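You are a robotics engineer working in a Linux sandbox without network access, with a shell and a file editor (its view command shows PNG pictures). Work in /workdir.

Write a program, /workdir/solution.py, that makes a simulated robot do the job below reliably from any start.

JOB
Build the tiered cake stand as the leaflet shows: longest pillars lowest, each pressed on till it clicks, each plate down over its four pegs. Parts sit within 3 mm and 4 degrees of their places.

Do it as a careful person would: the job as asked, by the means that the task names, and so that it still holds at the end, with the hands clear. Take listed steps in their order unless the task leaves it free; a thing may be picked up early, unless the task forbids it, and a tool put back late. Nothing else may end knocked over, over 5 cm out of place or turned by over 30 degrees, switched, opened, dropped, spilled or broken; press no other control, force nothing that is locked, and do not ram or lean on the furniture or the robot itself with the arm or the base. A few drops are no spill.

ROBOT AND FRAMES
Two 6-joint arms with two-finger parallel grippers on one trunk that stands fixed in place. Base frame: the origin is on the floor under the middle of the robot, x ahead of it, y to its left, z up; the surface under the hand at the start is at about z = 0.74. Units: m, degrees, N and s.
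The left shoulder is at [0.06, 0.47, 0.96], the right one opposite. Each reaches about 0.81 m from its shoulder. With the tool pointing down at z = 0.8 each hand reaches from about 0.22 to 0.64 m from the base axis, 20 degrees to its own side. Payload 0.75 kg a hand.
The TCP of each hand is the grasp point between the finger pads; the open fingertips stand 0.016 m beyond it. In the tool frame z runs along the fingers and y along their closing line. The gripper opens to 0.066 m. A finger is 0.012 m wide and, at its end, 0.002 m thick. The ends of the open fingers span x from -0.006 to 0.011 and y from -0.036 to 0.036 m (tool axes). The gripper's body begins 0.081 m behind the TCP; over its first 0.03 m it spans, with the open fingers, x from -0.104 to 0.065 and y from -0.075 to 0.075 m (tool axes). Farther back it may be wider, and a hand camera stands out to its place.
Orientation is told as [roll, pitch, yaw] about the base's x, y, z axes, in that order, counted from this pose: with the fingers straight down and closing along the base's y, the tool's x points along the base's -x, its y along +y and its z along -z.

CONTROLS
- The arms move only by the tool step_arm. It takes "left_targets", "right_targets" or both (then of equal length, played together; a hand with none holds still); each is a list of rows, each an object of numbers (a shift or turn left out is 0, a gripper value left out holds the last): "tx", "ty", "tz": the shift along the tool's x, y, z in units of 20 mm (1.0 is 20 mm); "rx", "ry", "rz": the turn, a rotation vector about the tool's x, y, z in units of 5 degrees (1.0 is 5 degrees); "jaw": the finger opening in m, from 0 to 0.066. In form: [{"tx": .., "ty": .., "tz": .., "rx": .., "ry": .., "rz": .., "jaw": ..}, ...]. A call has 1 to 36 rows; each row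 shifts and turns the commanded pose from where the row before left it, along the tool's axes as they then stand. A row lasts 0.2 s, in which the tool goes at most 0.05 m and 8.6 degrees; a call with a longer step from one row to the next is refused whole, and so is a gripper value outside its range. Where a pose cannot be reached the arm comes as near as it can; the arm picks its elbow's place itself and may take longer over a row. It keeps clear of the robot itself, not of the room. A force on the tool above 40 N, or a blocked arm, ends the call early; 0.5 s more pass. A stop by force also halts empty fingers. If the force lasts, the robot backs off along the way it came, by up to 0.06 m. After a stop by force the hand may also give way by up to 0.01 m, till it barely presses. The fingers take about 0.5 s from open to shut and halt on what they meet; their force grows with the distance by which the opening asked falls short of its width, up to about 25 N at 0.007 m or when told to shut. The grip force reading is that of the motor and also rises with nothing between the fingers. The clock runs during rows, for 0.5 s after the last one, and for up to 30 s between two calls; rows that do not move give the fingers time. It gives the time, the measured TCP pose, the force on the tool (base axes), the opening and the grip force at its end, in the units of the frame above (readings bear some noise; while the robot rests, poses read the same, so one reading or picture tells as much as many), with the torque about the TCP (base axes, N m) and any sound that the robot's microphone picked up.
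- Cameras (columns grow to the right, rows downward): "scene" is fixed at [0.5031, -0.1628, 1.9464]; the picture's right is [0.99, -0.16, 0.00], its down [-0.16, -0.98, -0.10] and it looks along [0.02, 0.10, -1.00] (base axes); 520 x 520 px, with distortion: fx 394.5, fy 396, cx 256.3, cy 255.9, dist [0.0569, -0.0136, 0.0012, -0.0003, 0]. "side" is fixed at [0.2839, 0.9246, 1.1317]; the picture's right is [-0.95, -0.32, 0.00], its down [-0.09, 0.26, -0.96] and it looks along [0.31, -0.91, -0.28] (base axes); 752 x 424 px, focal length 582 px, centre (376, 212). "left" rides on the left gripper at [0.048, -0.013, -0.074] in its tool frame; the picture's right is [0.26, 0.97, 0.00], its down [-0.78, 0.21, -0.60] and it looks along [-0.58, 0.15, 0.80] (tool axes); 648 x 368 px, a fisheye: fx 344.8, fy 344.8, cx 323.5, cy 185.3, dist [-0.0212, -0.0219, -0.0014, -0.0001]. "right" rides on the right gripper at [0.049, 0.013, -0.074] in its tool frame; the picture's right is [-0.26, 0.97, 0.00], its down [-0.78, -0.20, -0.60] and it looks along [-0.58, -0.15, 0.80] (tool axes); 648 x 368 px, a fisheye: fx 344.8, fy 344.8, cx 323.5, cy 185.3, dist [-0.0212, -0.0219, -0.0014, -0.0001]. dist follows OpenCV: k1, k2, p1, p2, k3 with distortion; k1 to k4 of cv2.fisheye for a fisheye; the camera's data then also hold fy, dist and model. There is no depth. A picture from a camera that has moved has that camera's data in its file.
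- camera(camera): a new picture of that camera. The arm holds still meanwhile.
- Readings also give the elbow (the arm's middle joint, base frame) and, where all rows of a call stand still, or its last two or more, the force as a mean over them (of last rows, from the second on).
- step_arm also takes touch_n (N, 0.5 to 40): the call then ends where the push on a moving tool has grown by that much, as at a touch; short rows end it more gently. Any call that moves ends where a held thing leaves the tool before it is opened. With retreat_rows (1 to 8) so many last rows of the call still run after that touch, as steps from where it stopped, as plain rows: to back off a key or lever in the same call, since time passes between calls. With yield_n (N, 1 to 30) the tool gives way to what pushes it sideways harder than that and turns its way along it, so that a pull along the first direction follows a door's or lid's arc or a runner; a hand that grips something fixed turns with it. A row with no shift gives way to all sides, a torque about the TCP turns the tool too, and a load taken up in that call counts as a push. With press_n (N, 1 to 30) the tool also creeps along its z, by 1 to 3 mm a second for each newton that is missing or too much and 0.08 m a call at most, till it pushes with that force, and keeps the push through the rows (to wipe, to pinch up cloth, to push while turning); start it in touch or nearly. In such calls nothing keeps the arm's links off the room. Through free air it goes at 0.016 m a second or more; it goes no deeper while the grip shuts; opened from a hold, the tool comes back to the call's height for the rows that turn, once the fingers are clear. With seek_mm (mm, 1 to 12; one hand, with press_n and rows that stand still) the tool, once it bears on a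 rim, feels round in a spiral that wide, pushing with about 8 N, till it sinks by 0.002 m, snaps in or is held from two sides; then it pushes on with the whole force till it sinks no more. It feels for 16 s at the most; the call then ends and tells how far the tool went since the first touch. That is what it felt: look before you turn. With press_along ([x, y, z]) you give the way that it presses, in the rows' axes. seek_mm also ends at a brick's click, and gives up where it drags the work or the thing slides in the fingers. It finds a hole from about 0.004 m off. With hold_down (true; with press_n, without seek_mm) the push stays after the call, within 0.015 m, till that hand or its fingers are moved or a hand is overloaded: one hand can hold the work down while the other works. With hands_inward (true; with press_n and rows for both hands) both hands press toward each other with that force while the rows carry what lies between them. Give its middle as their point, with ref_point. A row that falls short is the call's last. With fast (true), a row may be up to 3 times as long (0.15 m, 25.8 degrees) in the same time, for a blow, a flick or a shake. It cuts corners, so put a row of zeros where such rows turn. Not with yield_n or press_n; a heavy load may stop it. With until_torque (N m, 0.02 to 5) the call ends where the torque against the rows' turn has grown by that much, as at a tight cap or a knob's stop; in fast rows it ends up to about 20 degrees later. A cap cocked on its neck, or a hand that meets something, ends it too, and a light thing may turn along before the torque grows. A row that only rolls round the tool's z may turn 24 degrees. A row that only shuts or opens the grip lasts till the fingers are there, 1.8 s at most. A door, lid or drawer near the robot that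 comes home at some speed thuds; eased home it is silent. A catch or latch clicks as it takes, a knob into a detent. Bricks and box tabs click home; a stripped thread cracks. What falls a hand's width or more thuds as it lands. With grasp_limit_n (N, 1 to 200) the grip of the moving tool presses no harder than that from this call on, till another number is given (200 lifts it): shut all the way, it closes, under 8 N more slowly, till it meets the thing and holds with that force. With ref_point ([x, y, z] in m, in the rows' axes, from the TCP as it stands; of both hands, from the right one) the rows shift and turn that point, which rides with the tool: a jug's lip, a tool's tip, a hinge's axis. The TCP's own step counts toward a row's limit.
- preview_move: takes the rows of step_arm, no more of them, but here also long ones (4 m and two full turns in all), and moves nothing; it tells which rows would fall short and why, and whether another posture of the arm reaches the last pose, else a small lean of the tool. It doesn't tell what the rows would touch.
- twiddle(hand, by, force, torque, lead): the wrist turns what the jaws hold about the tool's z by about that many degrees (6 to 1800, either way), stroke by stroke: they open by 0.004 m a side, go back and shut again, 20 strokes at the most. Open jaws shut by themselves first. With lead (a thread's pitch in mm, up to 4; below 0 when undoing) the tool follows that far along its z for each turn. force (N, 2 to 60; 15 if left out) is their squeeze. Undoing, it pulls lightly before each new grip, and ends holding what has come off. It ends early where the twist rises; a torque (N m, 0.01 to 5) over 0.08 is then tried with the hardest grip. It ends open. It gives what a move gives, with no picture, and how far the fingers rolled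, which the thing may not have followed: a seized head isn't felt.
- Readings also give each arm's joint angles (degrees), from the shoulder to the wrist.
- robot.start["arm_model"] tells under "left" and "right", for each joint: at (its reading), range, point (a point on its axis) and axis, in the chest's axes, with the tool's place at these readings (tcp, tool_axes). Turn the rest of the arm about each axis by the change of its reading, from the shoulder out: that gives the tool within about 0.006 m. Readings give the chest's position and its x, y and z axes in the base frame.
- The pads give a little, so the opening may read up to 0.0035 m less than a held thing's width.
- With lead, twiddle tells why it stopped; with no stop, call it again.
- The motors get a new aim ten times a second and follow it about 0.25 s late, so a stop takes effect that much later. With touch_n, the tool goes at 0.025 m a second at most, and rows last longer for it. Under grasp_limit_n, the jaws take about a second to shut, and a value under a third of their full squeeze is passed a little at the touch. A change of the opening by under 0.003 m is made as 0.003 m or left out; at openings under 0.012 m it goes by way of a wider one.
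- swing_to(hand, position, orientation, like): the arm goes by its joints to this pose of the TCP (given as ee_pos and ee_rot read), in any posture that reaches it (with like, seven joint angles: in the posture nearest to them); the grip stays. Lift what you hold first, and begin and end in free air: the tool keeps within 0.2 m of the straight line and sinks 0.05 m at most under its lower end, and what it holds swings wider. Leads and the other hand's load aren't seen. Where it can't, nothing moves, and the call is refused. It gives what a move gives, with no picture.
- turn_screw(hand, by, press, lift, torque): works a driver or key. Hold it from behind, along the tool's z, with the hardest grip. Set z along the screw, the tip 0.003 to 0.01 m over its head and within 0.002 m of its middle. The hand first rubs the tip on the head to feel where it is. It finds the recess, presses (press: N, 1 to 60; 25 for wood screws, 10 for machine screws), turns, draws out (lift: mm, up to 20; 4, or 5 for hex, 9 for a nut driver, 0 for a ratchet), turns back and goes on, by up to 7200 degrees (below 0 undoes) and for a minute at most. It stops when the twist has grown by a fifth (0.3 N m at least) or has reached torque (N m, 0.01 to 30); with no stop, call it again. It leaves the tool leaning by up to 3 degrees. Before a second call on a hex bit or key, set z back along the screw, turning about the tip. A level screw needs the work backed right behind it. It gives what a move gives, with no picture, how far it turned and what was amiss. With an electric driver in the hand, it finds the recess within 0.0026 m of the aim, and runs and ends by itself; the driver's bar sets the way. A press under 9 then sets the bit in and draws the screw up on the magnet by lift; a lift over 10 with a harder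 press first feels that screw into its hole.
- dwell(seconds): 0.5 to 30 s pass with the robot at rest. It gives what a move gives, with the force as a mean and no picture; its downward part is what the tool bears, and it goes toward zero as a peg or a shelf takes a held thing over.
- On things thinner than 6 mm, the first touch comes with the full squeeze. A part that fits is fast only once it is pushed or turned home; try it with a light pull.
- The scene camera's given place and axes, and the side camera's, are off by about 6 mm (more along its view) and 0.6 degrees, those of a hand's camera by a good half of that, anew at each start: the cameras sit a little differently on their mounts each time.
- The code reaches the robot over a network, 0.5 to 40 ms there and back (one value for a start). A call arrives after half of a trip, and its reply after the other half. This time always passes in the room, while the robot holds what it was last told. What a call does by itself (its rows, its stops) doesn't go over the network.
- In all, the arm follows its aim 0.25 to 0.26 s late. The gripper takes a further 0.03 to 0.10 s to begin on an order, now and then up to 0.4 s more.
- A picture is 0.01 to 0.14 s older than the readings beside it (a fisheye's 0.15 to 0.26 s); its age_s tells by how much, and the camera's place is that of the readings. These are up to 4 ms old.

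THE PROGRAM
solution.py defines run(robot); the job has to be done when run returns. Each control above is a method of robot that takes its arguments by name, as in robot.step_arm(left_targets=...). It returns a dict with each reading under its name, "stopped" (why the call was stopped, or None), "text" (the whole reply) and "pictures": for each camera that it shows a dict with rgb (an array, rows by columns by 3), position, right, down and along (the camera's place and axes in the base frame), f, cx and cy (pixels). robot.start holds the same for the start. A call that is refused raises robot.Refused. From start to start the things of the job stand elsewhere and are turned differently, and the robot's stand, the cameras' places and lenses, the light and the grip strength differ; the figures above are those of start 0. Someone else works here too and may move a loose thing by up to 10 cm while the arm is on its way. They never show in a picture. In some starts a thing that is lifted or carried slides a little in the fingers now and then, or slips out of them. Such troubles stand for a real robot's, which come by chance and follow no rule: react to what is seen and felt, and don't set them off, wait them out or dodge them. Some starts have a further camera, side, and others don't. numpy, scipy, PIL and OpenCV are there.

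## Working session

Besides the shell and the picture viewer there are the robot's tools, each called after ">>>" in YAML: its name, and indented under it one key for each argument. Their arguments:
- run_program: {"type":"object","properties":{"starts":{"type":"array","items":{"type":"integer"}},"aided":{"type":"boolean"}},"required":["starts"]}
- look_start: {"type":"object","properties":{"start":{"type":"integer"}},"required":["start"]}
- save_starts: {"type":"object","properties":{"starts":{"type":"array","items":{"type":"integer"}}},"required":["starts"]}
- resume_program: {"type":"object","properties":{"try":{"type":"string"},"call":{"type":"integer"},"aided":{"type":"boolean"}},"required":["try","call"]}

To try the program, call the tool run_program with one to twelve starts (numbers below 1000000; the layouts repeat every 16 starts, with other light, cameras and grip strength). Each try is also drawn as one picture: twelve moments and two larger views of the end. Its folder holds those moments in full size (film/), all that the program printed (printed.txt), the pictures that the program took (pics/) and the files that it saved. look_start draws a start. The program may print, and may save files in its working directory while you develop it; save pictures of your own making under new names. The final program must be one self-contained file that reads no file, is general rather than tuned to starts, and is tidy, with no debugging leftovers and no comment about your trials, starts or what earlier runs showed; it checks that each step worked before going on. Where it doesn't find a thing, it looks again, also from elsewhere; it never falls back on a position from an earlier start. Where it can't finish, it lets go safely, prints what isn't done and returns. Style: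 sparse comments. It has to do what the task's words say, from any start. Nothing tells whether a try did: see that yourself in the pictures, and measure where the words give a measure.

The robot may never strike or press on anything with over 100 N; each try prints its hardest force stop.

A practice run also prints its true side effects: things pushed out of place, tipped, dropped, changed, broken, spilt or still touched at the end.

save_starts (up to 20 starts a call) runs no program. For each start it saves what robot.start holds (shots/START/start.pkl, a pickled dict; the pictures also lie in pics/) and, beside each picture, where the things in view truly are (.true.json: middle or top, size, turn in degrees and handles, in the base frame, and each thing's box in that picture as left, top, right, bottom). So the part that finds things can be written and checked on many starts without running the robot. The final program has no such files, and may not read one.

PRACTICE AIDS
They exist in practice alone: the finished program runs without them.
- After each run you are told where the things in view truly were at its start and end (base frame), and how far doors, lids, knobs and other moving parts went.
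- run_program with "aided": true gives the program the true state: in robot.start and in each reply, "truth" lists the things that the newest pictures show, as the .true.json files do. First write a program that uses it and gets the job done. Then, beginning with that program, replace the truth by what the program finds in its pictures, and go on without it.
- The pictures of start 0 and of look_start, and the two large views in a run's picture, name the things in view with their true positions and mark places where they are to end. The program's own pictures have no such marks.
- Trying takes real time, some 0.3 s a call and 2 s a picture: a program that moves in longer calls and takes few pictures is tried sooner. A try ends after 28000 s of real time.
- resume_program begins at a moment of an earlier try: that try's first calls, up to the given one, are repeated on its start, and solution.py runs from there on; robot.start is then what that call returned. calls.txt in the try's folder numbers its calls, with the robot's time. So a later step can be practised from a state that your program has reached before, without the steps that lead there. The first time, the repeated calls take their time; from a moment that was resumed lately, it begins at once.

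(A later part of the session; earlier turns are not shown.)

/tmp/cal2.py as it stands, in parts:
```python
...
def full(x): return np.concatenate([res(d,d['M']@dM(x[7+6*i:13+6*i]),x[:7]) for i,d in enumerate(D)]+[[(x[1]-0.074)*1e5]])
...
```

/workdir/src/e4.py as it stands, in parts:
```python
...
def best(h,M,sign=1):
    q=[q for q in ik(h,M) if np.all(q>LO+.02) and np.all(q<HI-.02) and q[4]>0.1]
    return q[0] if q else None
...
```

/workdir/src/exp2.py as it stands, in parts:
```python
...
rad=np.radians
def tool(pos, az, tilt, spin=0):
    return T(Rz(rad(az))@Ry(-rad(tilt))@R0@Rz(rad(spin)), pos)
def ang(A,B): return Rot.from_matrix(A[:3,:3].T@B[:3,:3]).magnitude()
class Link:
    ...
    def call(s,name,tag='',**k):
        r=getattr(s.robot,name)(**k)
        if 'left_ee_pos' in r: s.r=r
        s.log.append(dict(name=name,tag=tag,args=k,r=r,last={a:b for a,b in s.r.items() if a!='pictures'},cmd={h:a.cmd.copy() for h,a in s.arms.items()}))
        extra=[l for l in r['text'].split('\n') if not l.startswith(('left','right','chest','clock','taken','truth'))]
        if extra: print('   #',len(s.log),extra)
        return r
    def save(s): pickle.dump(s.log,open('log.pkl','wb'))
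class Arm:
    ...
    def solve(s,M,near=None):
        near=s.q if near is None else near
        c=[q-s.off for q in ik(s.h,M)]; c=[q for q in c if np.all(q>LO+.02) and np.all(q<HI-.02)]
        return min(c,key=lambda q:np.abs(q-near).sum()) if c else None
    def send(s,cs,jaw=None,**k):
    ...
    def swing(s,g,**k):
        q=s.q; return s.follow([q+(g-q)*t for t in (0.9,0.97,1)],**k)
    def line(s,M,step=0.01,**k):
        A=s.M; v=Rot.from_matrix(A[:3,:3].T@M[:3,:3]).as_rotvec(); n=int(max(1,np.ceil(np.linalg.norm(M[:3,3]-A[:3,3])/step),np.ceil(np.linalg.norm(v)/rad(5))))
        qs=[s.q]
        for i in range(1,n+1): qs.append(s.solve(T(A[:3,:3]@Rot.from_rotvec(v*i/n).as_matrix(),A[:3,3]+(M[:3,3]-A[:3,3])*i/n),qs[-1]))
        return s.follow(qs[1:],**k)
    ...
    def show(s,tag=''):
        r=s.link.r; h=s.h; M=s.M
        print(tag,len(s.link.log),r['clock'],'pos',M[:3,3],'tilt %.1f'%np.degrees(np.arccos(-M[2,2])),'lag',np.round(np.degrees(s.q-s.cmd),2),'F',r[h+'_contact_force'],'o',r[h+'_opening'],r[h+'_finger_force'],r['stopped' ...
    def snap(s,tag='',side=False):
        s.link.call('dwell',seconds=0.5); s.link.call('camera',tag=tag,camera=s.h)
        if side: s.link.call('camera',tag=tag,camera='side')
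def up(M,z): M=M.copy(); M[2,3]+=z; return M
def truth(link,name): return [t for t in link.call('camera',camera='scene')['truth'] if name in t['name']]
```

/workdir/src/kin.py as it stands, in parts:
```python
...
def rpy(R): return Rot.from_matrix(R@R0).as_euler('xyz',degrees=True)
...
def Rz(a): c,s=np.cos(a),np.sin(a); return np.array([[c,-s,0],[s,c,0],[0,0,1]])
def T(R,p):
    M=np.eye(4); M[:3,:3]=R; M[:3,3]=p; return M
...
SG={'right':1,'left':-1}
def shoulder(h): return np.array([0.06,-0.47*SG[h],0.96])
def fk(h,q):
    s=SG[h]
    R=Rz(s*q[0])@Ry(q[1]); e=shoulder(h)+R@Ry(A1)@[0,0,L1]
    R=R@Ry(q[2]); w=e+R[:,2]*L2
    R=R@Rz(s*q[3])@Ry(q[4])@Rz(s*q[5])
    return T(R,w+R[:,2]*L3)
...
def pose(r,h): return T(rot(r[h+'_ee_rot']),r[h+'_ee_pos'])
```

```bash
cd /workdir; head -5 runs/008_start9/printed.txt | cut -c1-250; python3 -c "
import pickle,numpy as np
exec(open('src/kin.py').read())
np.set_printoptions(precision=4,suppress=True,linewidth=200)
L=pickle.load(open('runs/008_start9/log.pkl','rb'))
for i,l in enumerate(L):
    r=l['r']
    if 'clock' in r and 'right_ee_pos' in r:
        c=fk('right',l['cmd']['right'])
        print(i+1,l['name'],r['clock'],r['right_ee_pos'],c[:3,3],r['right_ee_rot'],rpy(c[:3,:3]).round(1),r['right_contact_force'],r['stopped'],len(l['args'].get('right_targets',[])))
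print(L[3]['r']['text']); print(L[3]['r'].keys())
"
```

```text
start 0 40.2 pos [0.5629 0.0205 0.808 ] tilt 44.8 lag [ 0.09 -0.29  0.04  0.78  0.56 -0.56] F [-9.4, -10.0, 2.7] o 0.0155 25.8 None
F 3 1 41.3 pos [0.5631 0.0203 0.8079] tilt 44.7 lag [ 0.05 -0.7  -0.38  0.47  0.13 -0.31] F [-6.1, -5.3, 5.1] o 0.0155 26.1 None
     mean [-3.07, -3.49, 5.94] [0.17, -0.21, 0.11] d [ 0.2041 -0.2082 -0.1035]
F 6 2 42.5 pos [0.5634 0.0204 0.8076] tilt 44.5 lag [ 0.05 -0.94 -1.17  0.14  0.04 -0.33] F [-6.1, -6.6, 10.5] o 0.0155 25.3 None
     mean [-6.15, -6.48, 9.76] [0.04, -0.11, 0.11] d [ 0.518  -0.0303 -0.3979]
1 step_arm 41.3 [0.5645, 0.0181, 0.8091] [0.5631 0.015  0.7983] [-0.8, 44.6, -147.7] [  -0.2   43.8 -147.3] [-6.1, -5.3, 5.1] None 3
2 step_arm 42.5 [0.5648, 0.0183, 0.8088] [0.5599 0.012  0.7892] [-0.9, 44.4, -148.0] [  -0.3   42.4 -147.8] [-6.1, -6.6, 10.5] None 3
3 step_arm 43.6 [0.5649, 0.0184, 0.8085] [0.5564 0.0089 0.7801] [-1.0, 44.2, -148.2] [  -0.4   41.1 -148.3] [1.3, 1.6, 13.0] None 3
4 step_arm 44.7 [0.5646, 0.0177, 0.8075] [0.5527 0.0055 0.7711] [-1.5, 44.1, -149.1] [  -0.5   39.7 -148.8] [4.9, 5.5, 14.4] None 3
5 step_arm 46.0 [0.5642, 0.0175, 0.8074] [0.5491 0.0027 0.7622] [-1.4, 43.7, -148.8] [  -0.5   38.4 -149.2] [6.3, 6.7, 16.4] None 3
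7 step_arm 47.2 [0.5634, 0.0168, 0.8073] [ 0.5456 -0.0001  0.7534] [-1.4, 43.4, -148.8] [  -0.5   37.  -149.6] [2.6, 1.6, 20.0] None 3
8 step_arm 48.3 [0.5629, 0.0166, 0.8072] [ 0.5425 -0.0024  0.7446] [-1.3, 43.1, -148.7] [  -0.6   35.7 -150. ] [2.5, 2.0, 20.9] None 3
9 step_arm 49.4 [0.5627, 0.0165, 0.807] [ 0.5396 -0.0045  0.7358] [-1.5, 42.3, -149.1] [  -0.6   34.3 -150.4] [0.0, -1.3, 25.6] None 3
11 step_arm 50.6 [0.5628, 0.0166, 0.8067] [ 0.5366 -0.0065  0.7271] [-1.5, 41.8, -149.2] [  -0.6   32.9 -150.8] [2.0, 0.1, 30.4] None 3
12 step_arm 51.7 [0.5625, 0.0171, 0.8063] [ 0.5333 -0.0086  0.7184] [-1.7, 41.6, -149.5] [  -0.7   31.5 -151.1] [0.4, -1.4, 33.6] None 3
13 step_arm 52.8 [0.5624, 0.0171, 0.8058] [ 0.5287 -0.0122  0.7071] [-2.1, 40.7, -149.8] [  -0.7   29.7 -151.6] [-5.7, -7.9, 37.5] None 3
14 dwell 53.8 [0.5625, 0.0169, 0.8056] [ 0.5287 -0.0122  0.7071] [-2.2, 40.7, -149.8] [  -0.7   29.7 -151.6] [-5.8, -7.1, 37.2] None 0
18 step_arm 55.4 [0.5614, 0.0163, 0.7879] [0.566  0.018  0.8076] [-0.5, 42.9, -148.0] [  -0.1   45.1 -146.8] [4.5, 4.2, -5.3] None 5
19 step_arm 56.7 [0.5624, 0.0165, 0.789] [0.566  0.018  0.8076] [0.5, 43.0, -146.3] [  -0.1   45.1 -146.8] [0.8, 0.0, -2.3] None 3
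20 dwell 57.7 [0.5626, 0.0166, 0.7895] [0.566  0.018  0.8076] [0.5, 43.1, -146.3] [  -0.1   45.1 -146.8] [2.7, 3.3, -2.9] None 0
clock: 44.7
left_ee_pos: [0.4307, 0.5056, 1.171]
left_ee_rot: [-0.5, -10.8, 5.2]
left_contact_force: [1.6, 0.0, 0.1]
left_mean force: [1.56, -0.23, 0.62]
left_ft_torque: [0.03, 0.0, -0.01]
left_opening: 0.066
left_finger_force: 0.0
left_joint angles: [-5.8, -1.0, 0.0, 70.2, 0.6, 100.0, -0.5]
left_elbow: [0.1139, 0.4759, 1.261]
right_ee_pos: [0.5646, 0.0177, 0.8075]
right_ee_rot: [-1.5, 44.1, -149.1]
right_contact_force: [4.9, 5.5, 14.4]
right_mean force: [4.2, 4.27, 14.12]
right_ft_torque: [0.17, -0.3, -0.03]
right_opening: 0.0155
right_finger_force: 25.3
right_joint angles: [46.7, 59.0, 0.0, 53.0, -21.7, 26.3, -149.0]
right_elbow: [0.2569, -0.261, 1.0629]
right joints allow a turn about the tool's z of: [320.0, -20.0]
chest position: [-0.0002, -0.0001, 0.9601]
chest axes: [[1.0, 0.0, 0.0003], [0.0, 1.0, 0.0], [-0.0003, 0.0, 1.0]]
heard: snap
dict_keys(['stopped', 'text', 'clock', 'left_ee_pos', 'left_ee_rot', 'left_contact_force', 'left_mean force', 'left_ft_torque', 'left_opening', 'left_finger_force', 'left_joint angles', 'left_elbow', 'right_ee_pos', 'right_ee_rot', 'right_contact_force', 'right_mean force', 'right_ft_torque', 'right_opening', 'right_finger_force', 'right_joint angles', 'right_elbow', "right joints allow a turn about the tool's z of", 'chest position', 'chest axes', 'heard', 'truth', 'pictures'])
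```

View /workdir/runs/008_start9/film.png

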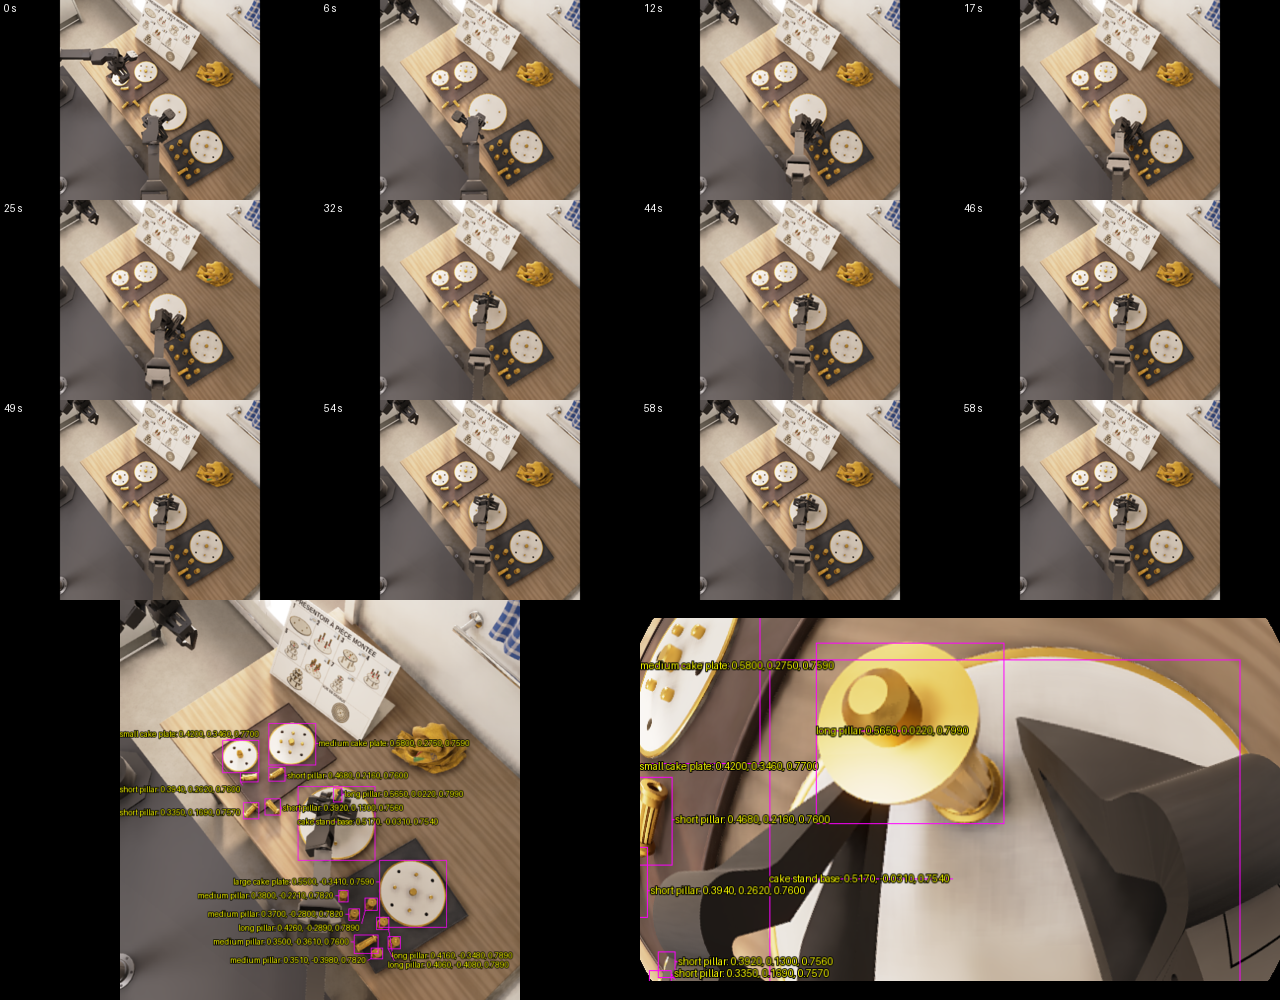

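```bash
cd /workdir; sed -n '33,41p' runs/008_start9/calls.txt; cat > src/e7.py <<'EOF'
def run(robot):
    k=Link(robot); a=Arm(k,'right',rad([0.35,0.29,-0.29,-1.14,0.15,1.29]))
    L=pickle.load(open('/workdir/runs/008_start9/log.pkl','rb')); a.cmd=L[3]['cmd']['right']
    def tr(): print([(t['centre'],t['yaw'],t['tilt'],t['foot_top_z']) for t in truth(k,'') if 'base' in t['name'] or ('long' in t['name'] and t['centre'][1]>-0.15)])
    try:
        a.show('start'); M0=a.M
        a.send([a.q-a.edge.mean(0)]*2); a.show('relaxed'); tr()
        for i in range(1,5):
            M=T(Rz(rad(10*i))@M0[:3,:3],M0[:3,3]+np.array([-0.02,0.005,0])*i)
            a.line(M,0.004); a.show('drag %d'%i); print('   err',(a.M[:3,3]-M[:3,3])*1e3,np.degrees(ang(a.M,M))); tr()
        a.send([a.q-a.edge.mean(0)]*2); a.send([a.cmd]*2,jaw=0.04); a.show('open')
        M=a.M; M[:3,3]-=M[:3,2]*0.08; a.line(M); a.snap('end',1); tr()
    finally: k.save()
EOF
cat src/kin.py src/exp2.py src/e7.py > solution.py
```

```text
33 39.2 s step_arm
34 40.2 s dwell
35 41.3 s step_arm
36 42.5 s step_arm
37 43.6 s step_arm
38 44.7 s step_arm
39 46.0 s step_arm
40 46.0 s camera
41 47.2 s step_arm
```

>>> resume_program:
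  try: "008_start9"
  call: 38
  aided: true

```text
start 9: the program crashed; ended at 48 s after 4 calls; force stops 0; side effects: cs pillar00 is still touched; picture: runs/009_start9/film.png
truly, at the start (base frame, m): cake stand base middle [0.513, -0.032, 0.754], turned -89.0 degrees; large cake plate middle [0.55, -0.341, 0.759], turned -100.0 degrees; medium cake plate middle [0.58, 0.275, 0.759], turned -92.0 degrees; small cake plate middle [0.42, 0.346, 0.77], turned -92.0 degrees; long pillar middle [0.436, -0.23, 0.789], turned -100.0 degrees; long pillar middle [0.426, -0.289, 0.789], turned -100.0 degrees; long pillar middle [0.416, -0.348, 0.789], turned -100.0 degrees; long pillar middle [0.406, -0.408, 0.789], turned -100.0 degrees; medium pillar middle [0.38, -0.221, 0.782], turned -100.0 degrees; medium pillar middle [0.37, -0.28, 0.782], turned -100.0 degrees; medium pillar middle [0.351, -0.358, 0.76], turned -20.0 degrees; medium pillar middle [0.351, -0.398, 0.782], turned -100.0 degrees; short pillar middle [0.394, 0.262, 0.76], turned -122.0 degrees; short pillar middle [0.468, 0.216, 0.76], turned -100.0 degrees; short pillar middle [0.392, 0.13, 0.756], turned -134.0 degrees; short pillar middle [0.335, 0.169, 0.757], turned 133.0 degrees
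truly, at the end (base frame, m): cake stand base middle [0.509, -0.039, 0.754], turned -83.0 degrees; large cake plate middle [0.55, -0.341, 0.759], turned -100.0 degrees; medium cake plate middle [0.58, 0.275, 0.759], turned -92.0 degrees; small cake plate middle [0.42, 0.346, 0.77], turned -92.0 degrees; long pillar middle [0.554, 0.018, 0.799], turned 15.0 degrees; long pillar middle [0.426, -0.289, 0.789], turned -100.0 degrees; long pillar middle [0.416, -0.348, 0.789], turned -100.0 degrees; long pillar middle [0.406, -0.408, 0.789], turned -100.0 degrees; medium pillar middle [0.38, -0.221, 0.782], turned -99.0 degrees; medium pillar middle [0.37, -0.28, 0.782], turned -100.0 degrees; medium pillar middle [0.35, -0.361, 0.76], turned -101.0 degrees; medium pillar middle [0.351, -0.398, 0.782], turned -100.0 degrees; short pillar middle [0.394, 0.262, 0.76], turned -122.0 degrees; short pillar middle [0.468, 0.216, 0.76], turned -100.0 degrees; short pillar middle [0.392, 0.13, 0.756], turned -134.0 degrees; short pillar middle [0.335, 0.169, 0.757], turned 133.0 degrees
start 0 44.7 pos [0.5633 0.0198 0.8065] tilt 44.2 lag [-0.   -1.58 -2.26 -0.7  -0.59  0.18] F [4.9, 5.2, 13.9] o 0.0155 25.8 None
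relaxed 1 45.8 pos [0.563  0.0197 0.8067] tilt 43.8 lag [-0.1   0.55 -0.42  0.88  0.72 -0.9 ] F [-1.8, -2.2, -0.7] o 0.0155 25.9 None
[([0.512, -0.033, 0.754], -89.0, 0, [0.74, 0.769]), ([0.563, 0.02, 0.799], 7.0, 2, [0.758, 0.841])]
drag 1 3 47.6 pos [0.5538 0.0177 0.8067] tilt 44.3 lag [-0.97  1.74 -1.39 -0.06  0.71 -0.1 ] F [10.4, 8.9, -4.3] o 0.0155 25.5 None
   err [10.4625 -7.1266  0.1133] 0.955836300523616
[([0.509, -0.039, 0.754], -83.0, 0, [0.74, 0.769]), ([0.554, 0.018, 0.799], 15.0, 1, [0.758, 0.84])]
Traceback (most recent call last):
  File "solution.py", line 121, in run
    a.line(M,0.004); a.show('drag %d'%i); print('   err',(a.M[:3,3]-M[:3,3])*1e3,np.degrees(ang(a.M,M))); tr()
    ~~~~~~^^^^^^^^^
  File "solution.py", line 96, in line
    return s.follow(qs[1:],**k)
           ~~~~~~~~^^^^^^^^^^^^
  File "solution.py", line 85, in follow
    e=g-at; up=e>rad(0.04); dn=e<-rad(0.04)
      ~^~~
TypeError: unsupported operand type(s) for -: 'NoneType' and 'float'
```

```bash
cd /workdir; sed -i 's/for i in range(1,5):/for i in range(1,6):/; s/M=T(Rz(rad(10\*i))@M0\[:3,:3\],M0\[:3,3\]+np.array(\[-0.02,0.005,0\])\*i)/M=T(M0[:3,:3],M0[:3,3]+np.array([-0.016,0.002,0])*i)/' src/e7.py; cat src/kin.py src/exp2.py src/e7.py > solution.py
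```

```text
(no output)
```

>>> resume_program:
  try: "008_start9"
  call: 38
  aided: true

```text
start 9: the program ran to its end; ended at 61 s after 19 calls; force stops 0; side effects: none; picture: runs/010_start9/film.png
truly, at the start (base frame, m): cake stand base middle [0.513, -0.032, 0.754], turned -89.0 degrees; large cake plate middle [0.55, -0.341, 0.759], turned -100.0 degrees; medium cake plate middle [0.58, 0.275, 0.759], turned -92.0 degrees; small cake plate middle [0.42, 0.346, 0.77], turned -92.0 degrees; long pillar middle [0.436, -0.23, 0.789], turned -100.0 degrees; long pillar middle [0.426, -0.289, 0.789], turned -100.0 degrees; long pillar middle [0.416, -0.348, 0.789], turned -100.0 degrees; long pillar middle [0.406, -0.408, 0.789], turned -100.0 degrees; medium pillar middle [0.38, -0.221, 0.782], turned -100.0 degrees; medium pillar middle [0.37, -0.28, 0.782], turned -100.0 degrees; medium pillar middle [0.351, -0.358, 0.76], turned -20.0 degrees; medium pillar middle [0.351, -0.398, 0.782], turned -100.0 degrees; short pillar middle [0.394, 0.262, 0.76], turned -122.0 degrees; short pillar middle [0.468, 0.216, 0.76], turned -100.0 degrees; short pillar middle [0.392, 0.13, 0.756], turned -134.0 degrees; short pillar middle [0.335, 0.169, 0.757], turned 133.0 degrees
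truly, at the end (base frame, m): cake stand base middle [0.455, -0.04, 0.754], turned -83.0 degrees; large cake plate middle [0.55, -0.341, 0.759], turned -100.0 degrees; medium cake plate middle [0.58, 0.275, 0.759], turned -92.0 degrees; small cake plate middle [0.42, 0.346, 0.77], turned -92.0 degrees; long pillar middle [0.499, 0.017, 0.799], turned 6.0 degrees; long pillar middle [0.426, -0.289, 0.789], turned -100.0 degrees; long pillar middle [0.416, -0.348, 0.789], turned -100.0 degrees; long pillar middle [0.406, -0.408, 0.789], turned -100.0 degrees; medium pillar middle [0.38, -0.221, 0.782], turned -99.0 degrees; medium pillar middle [0.37, -0.28, 0.782], turned -100.0 degrees; medium pillar middle [0.35, -0.361, 0.76], turned -101.0 degrees; medium pillar middle [0.351, -0.398, 0.782], turned -100.0 degrees; short pillar middle [0.394, 0.262, 0.76], turned -122.0 degrees; short pillar middle [0.468, 0.216, 0.76], turned -100.0 degrees; short pillar middle [0.392, 0.13, 0.756], turned -134.0 degrees; short pillar middle [0.335, 0.169, 0.757], turned 133.0 degrees
start 0 44.7 pos [0.5633 0.0198 0.8065] tilt 44.2 lag [-0.   -1.58 -2.26 -0.7  -0.59  0.18] F [4.9, 5.2, 13.9] o 0.0155 25.8 None
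relaxed 1 45.8 pos [0.563  0.0197 0.8067] tilt 43.8 lag [-0.1   0.55 -0.42  0.88  0.72 -0.9 ] F [-1.8, -2.2, -0.7] o 0.0155 25.9 None
[([0.512, -0.033, 0.754], -89.0, 0, [0.74, 0.769]), ([0.563, 0.02, 0.799], 7.0, 2, [0.758, 0.841])]
drag 1 3 47.2 pos [0.555  0.0163 0.8067] tilt 44.5 lag [-1.05  1.49 -0.82  0.76  0.12 -1.25] F [10.1, 10.1, -4.2] o 0.0155 25.5 None
   err [ 7.7102 -5.4839  0.1655] 0.3735625118252764
[([0.506, -0.036, 0.754], -88.0, 0, [0.74, 0.768]), ([0.555, 0.017, 0.799], 6.0, 0, [0.758, 0.84])]
drag 2 5 49.1 pos [0.5439 0.013  0.8067] tilt 44.3 lag [-1.5   1.51 -0.95 -0.06  0.72 -0.07] F [11.8, 9.8, -4.9] o 0.0155 26.0 None
   err [ 12.5756 -10.7923   0.1962] 1.4158802038771003
[([0.495, -0.039, 0.754], -89.0, 0, [0.74, 0.768]), ([0.544, 0.013, 0.799], 5.0, 0, [0.758, 0.84])]
drag 3 7 51.3 pos [0.5321 0.0133 0.8067] tilt 44.2 lag [-2.01  1.73 -1.43  1.27  0.71 -1.87] F [9.9, 6.6, -5.0] o 0.0155 26.0 None
   err [ 16.7845 -12.5307   0.1529] 1.288657649101829
[([0.484, -0.04, 0.754], -87.0, 0, [0.74, 0.768]), ([0.533, 0.013, 0.799], 6.0, 0, [0.758, 0.84])]
drag 4 9 53.6 pos [0.5143 0.0151 0.8066] tilt 44.3 lag [-1.97  1.3  -0.47  0.59  0.04 -1.17] F [9.9, 6.2, -5.1] o 0.0158 26.4 None
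   err [ 14.9797 -12.7369   0.0401] 1.0699837540282475
[([0.468, -0.04, 0.754], -85.0, 0, [0.74, 0.768]), ([0.515, 0.015, 0.799], 6.0, 0, [0.758, 0.84])]
drag 5 11 56.0 pos [0.4992 0.0167 0.8068] tilt 44.4 lag [-1.99  1.31 -0.5   0.06  0.3  -0.56] F [10.0, 5.7, -3.7] o 0.0158 25.9 None
   err [ 15.9046 -13.1657   0.2546] 1.4152511278771376
[([0.455, -0.04, 0.754], -83.0, 0, [0.74, 0.768]), ([0.499, 0.017, 0.799], 6.0, 0, [0.758, 0.84])]
open 14 58.0 pos [0.4994 0.0167 0.8072] tilt 44.3 lag [-0.17  0.46 -0.14  0.9   0.04 -0.83] F [-0.8, -0.9, -1.1] o 0.0396 0.2 None
[([0.455, -0.04, 0.754], -83.0, 0, [0.74, 0.768]), ([0.499, 0.017, 0.799], 6.0, 0, [0.758, 0.84])]
```

```bash
cd /workdir; ls shots/0 shots/0/pics; python3 -c "
import pickle,json,glob,numpy as np,cv2
ims=[]
for s in range(16):
    T={}
    for f in glob.glob('shots/%d/pics/*.true.json'%s):
        j=json.load(open(f)); 
        for t in (j if isinstance(j,list) else j.get('things',j)):
            T[(t['name'],tuple(t['centre']))]=t
    im=np.full((300,480,3),255,np.uint8)
    def P(x,y): return (int(240-y*430),int(310-x*380-0))
    def P(x,y): return (int(240-y*400),int(320-x*400))
    for t in T.values():
        c=t['centre']; n=t['name']
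        if 'pillar' in n:
            col={'l':(0,0,255),'m':(0,160,0),'s':(255,0,0)}[n[0]]
            cv2.circle(im,P(*c[:2]),5,col,-1 if t['tilt']<30 else 1)
        else: cv2.circle(im,P(*c[:2]),int(t['size'][0]*200),(0,0,0),1)
    for y in (-.47,.47): cv2.circle(im,P(.06,y),4,(0,0,0),-1); cv2.circle(im,P(.06,y),int(.74*400),(200,200,200),1)
    cv2.putText(im,'%d n=%d'%(s,len(T)),(5,15),0,.5,(0,0,0)); cv2.rectangle(im,(0,0),(479,299),(0,0,0)); ims.append(im)
cv2.imwrite('v/a.png',np.vstack([np.hstack(ims[i:i+4]) for i in range(0,16,4)]))
"
```

```text
shots/0:
pics
start.pkl

shots/0/pics:
000_left.json
000_left.png
000_left.true.json
000_right.json
000_right.png
000_right.true.json
000_scene.json
000_scene.png
000_scene.true.json
000_side.json
000_side.png
000_side.true.json
```

View /workdir/v/a.png

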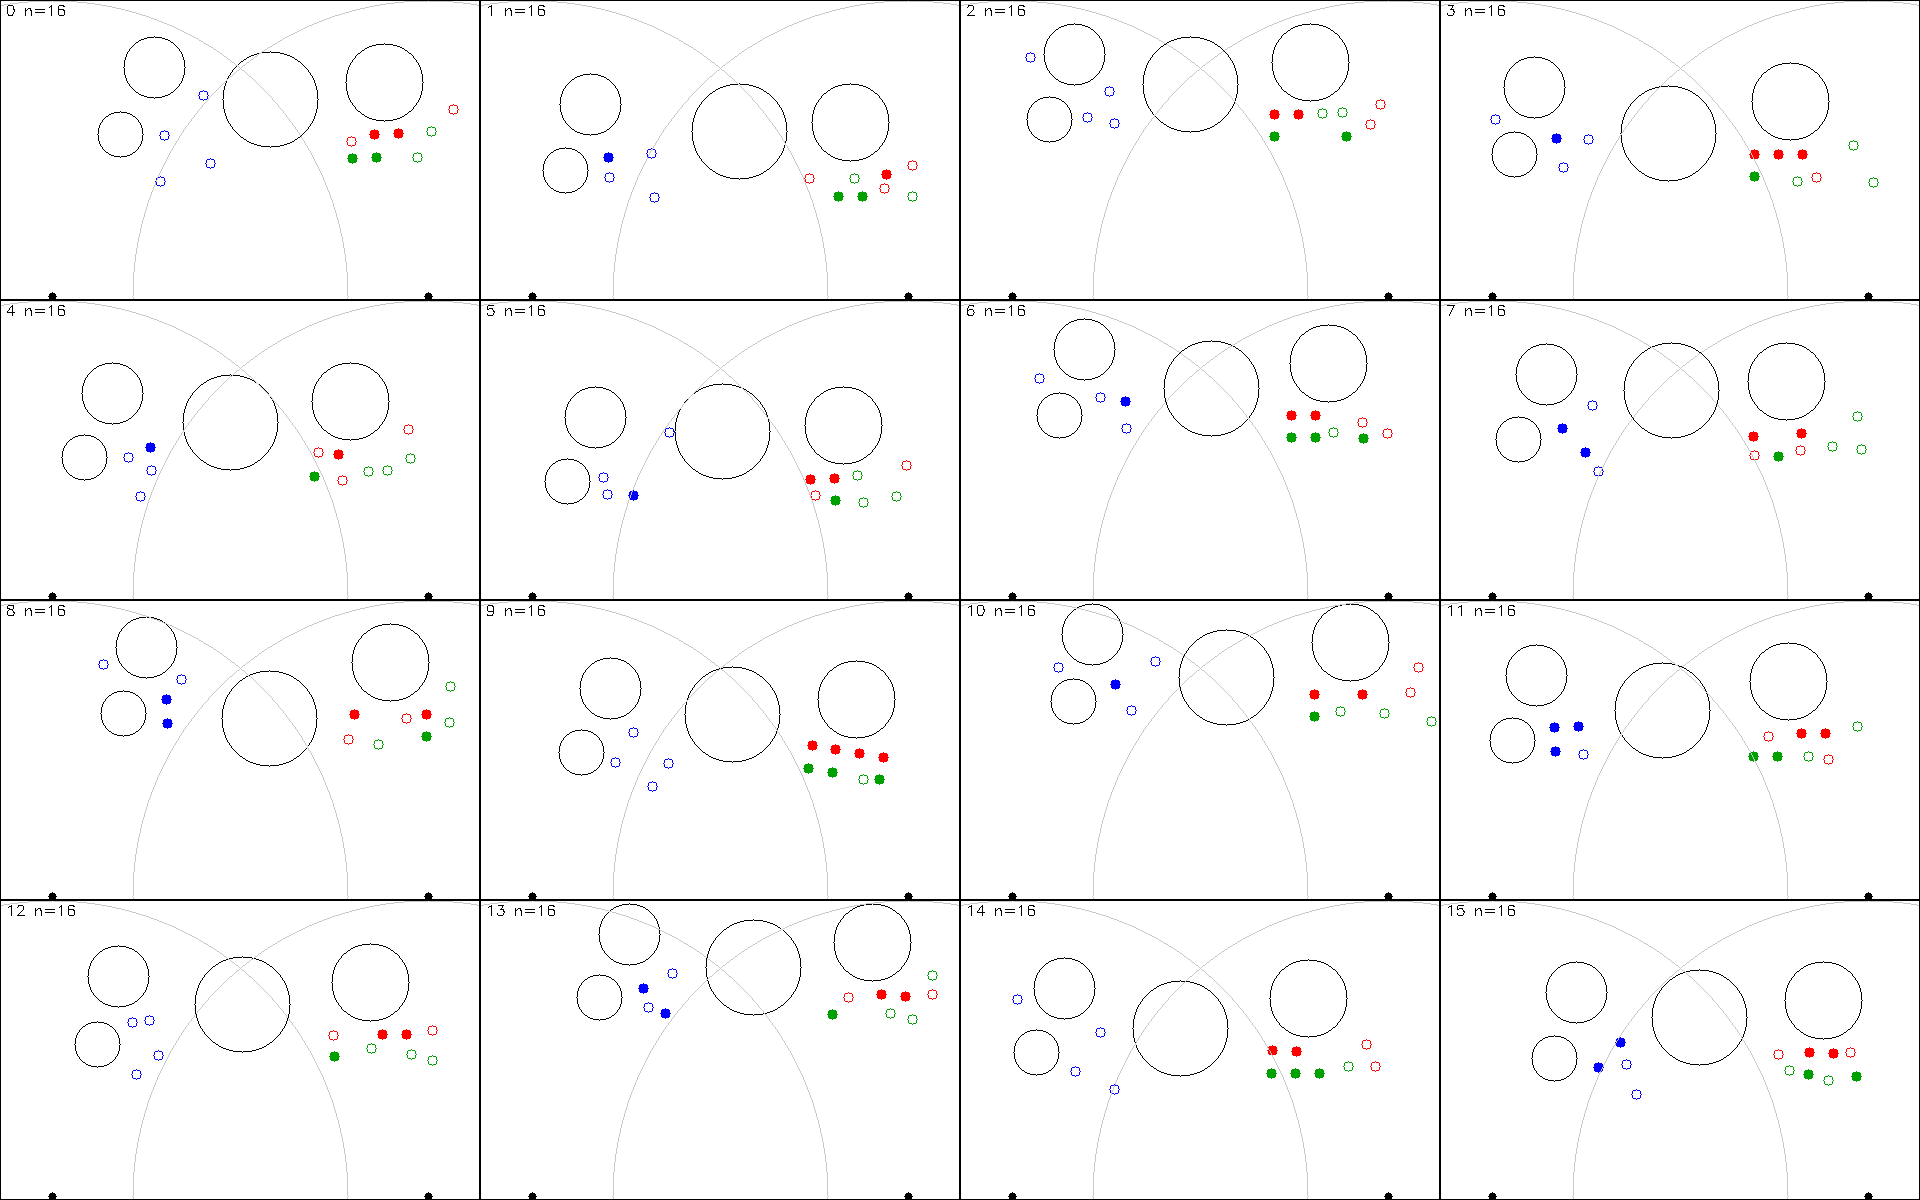

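```bash
cd /workdir; cat > src/e8.py <<'EOF'
def mount(link,h):
    p=link.robot.start['pictures'][h]; R=np.array([p['right'],p['down'],p['along']],float).T; u,_,v=np.linalg.svd(R)
    return np.linalg.inv(pose(link.robot.start,h))@T(u@v,p['position'])
def view(a,C,target,az,tilt,spin,D):
    ray=C[:3,:3]@np.array([0,-0.2,0.98]); best=None
    for ds in (0,12,-12,25,-25):
        for dt in (0,8,16,24):
            M=tool([0,0,0],az,tilt+dt,spin+ds); M[:3,3]=target-M[:3,:3]@(C[:3,3]+ray*D)
            q=a.solve(M)
            if q is None or q[2]<rad(28) or abs(q[4])<rad(12) or abs(q[3])>rad(110): continue
            c=abs(ds)/12+dt/6+np.abs(q-a.q).max()
            if best is None or c<best[0]: best=(c,q)
    return None if best is None else best[1]
def run(robot):
    k=Link(robot); arms={h:Arm(k,h,np.zeros(6)) for h in ('right','left')}
    k.log.append(dict(name='start',tag='',args={},r=robot.start,last={a:b for a,b in robot.start.items() if a!='pictures'},cmd={}))
    park=rad([-20,0,70,0,100,0])
    try:
        for a in arms.values(): a.swing(park)
        k.call('dwell',seconds=0.5)
        tr=k.call('camera',tag='scene',camera='scene')['truth']
        P={t['name'].split()[0]:np.r_[t['centre'][:2],0.755] for t in tr if 'pillar' not in t['name']}
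        for h,a in arms.items():
            s=SG[h]; C=mount(k,h)
            c=P['large']+[-0.13,-0.03,0] if h=='right' else (P['medium']+P['small'])/2+[-0.03,-0.06,0]
            pl=P['large'] if h=='right' else P['medium']
            b=P['cake']; rz=lambda p:np.degrees(np.arctan2(*(p-shoulder(h))[1::-1]))
            V=[(pl,0,0,0,0.33),(c+[-0.04,0,0],0,0,0,0.32),(c+[0,0,0],0,25,0,0.32),(c+[0,0.06*s,0],90*s,10,0,0.3),(c+[0,-0.05*s,0],-90*s,10,0,0.3),
               (b,rz(b)+20*s,20,0,0.3),(b,rz(b)-25*s,45,180,0.28),(c+[0.06,0,0],-15*s,24,180,0.33),(c+[-0.06,0,0],-15*s,20,180,0.33),
               (c+[-0.03,0.07,0],-40*s,40,180,0.2),(c+[-0.03,-0.07,0],-50*s,35,180,0.2),(pl,rz(pl)-20*s,45,180,0.2)]
            for i,v in enumerate(V):
                q=view(a,C,*v)
                if q is None: print(h,i,'no view'); continue
                q0=a.q; lo=min((fk(h,q0+(q-q0)*t)@np.array([[0,0,.016,1],[-.116,0,-.125,1],[.065,0,-.088,1]]).T)[2].min() for t in np.linspace(0,1,20))
                if lo<0.86: print(h,i,'low',lo); continue
                a.swing(q,hold=2); k.call('camera',tag='%s%d'%(h,i),camera=h)
            a.swing(a.solve(up(a.M,0.08)) if a.solve(up(a.M,0.08)) is not None else a.q); a.swing(park)
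    finally: k.save()
EOF
cat src/kin.py src/exp2.py src/e8.py > solution.py
```

```text
(no output)
```

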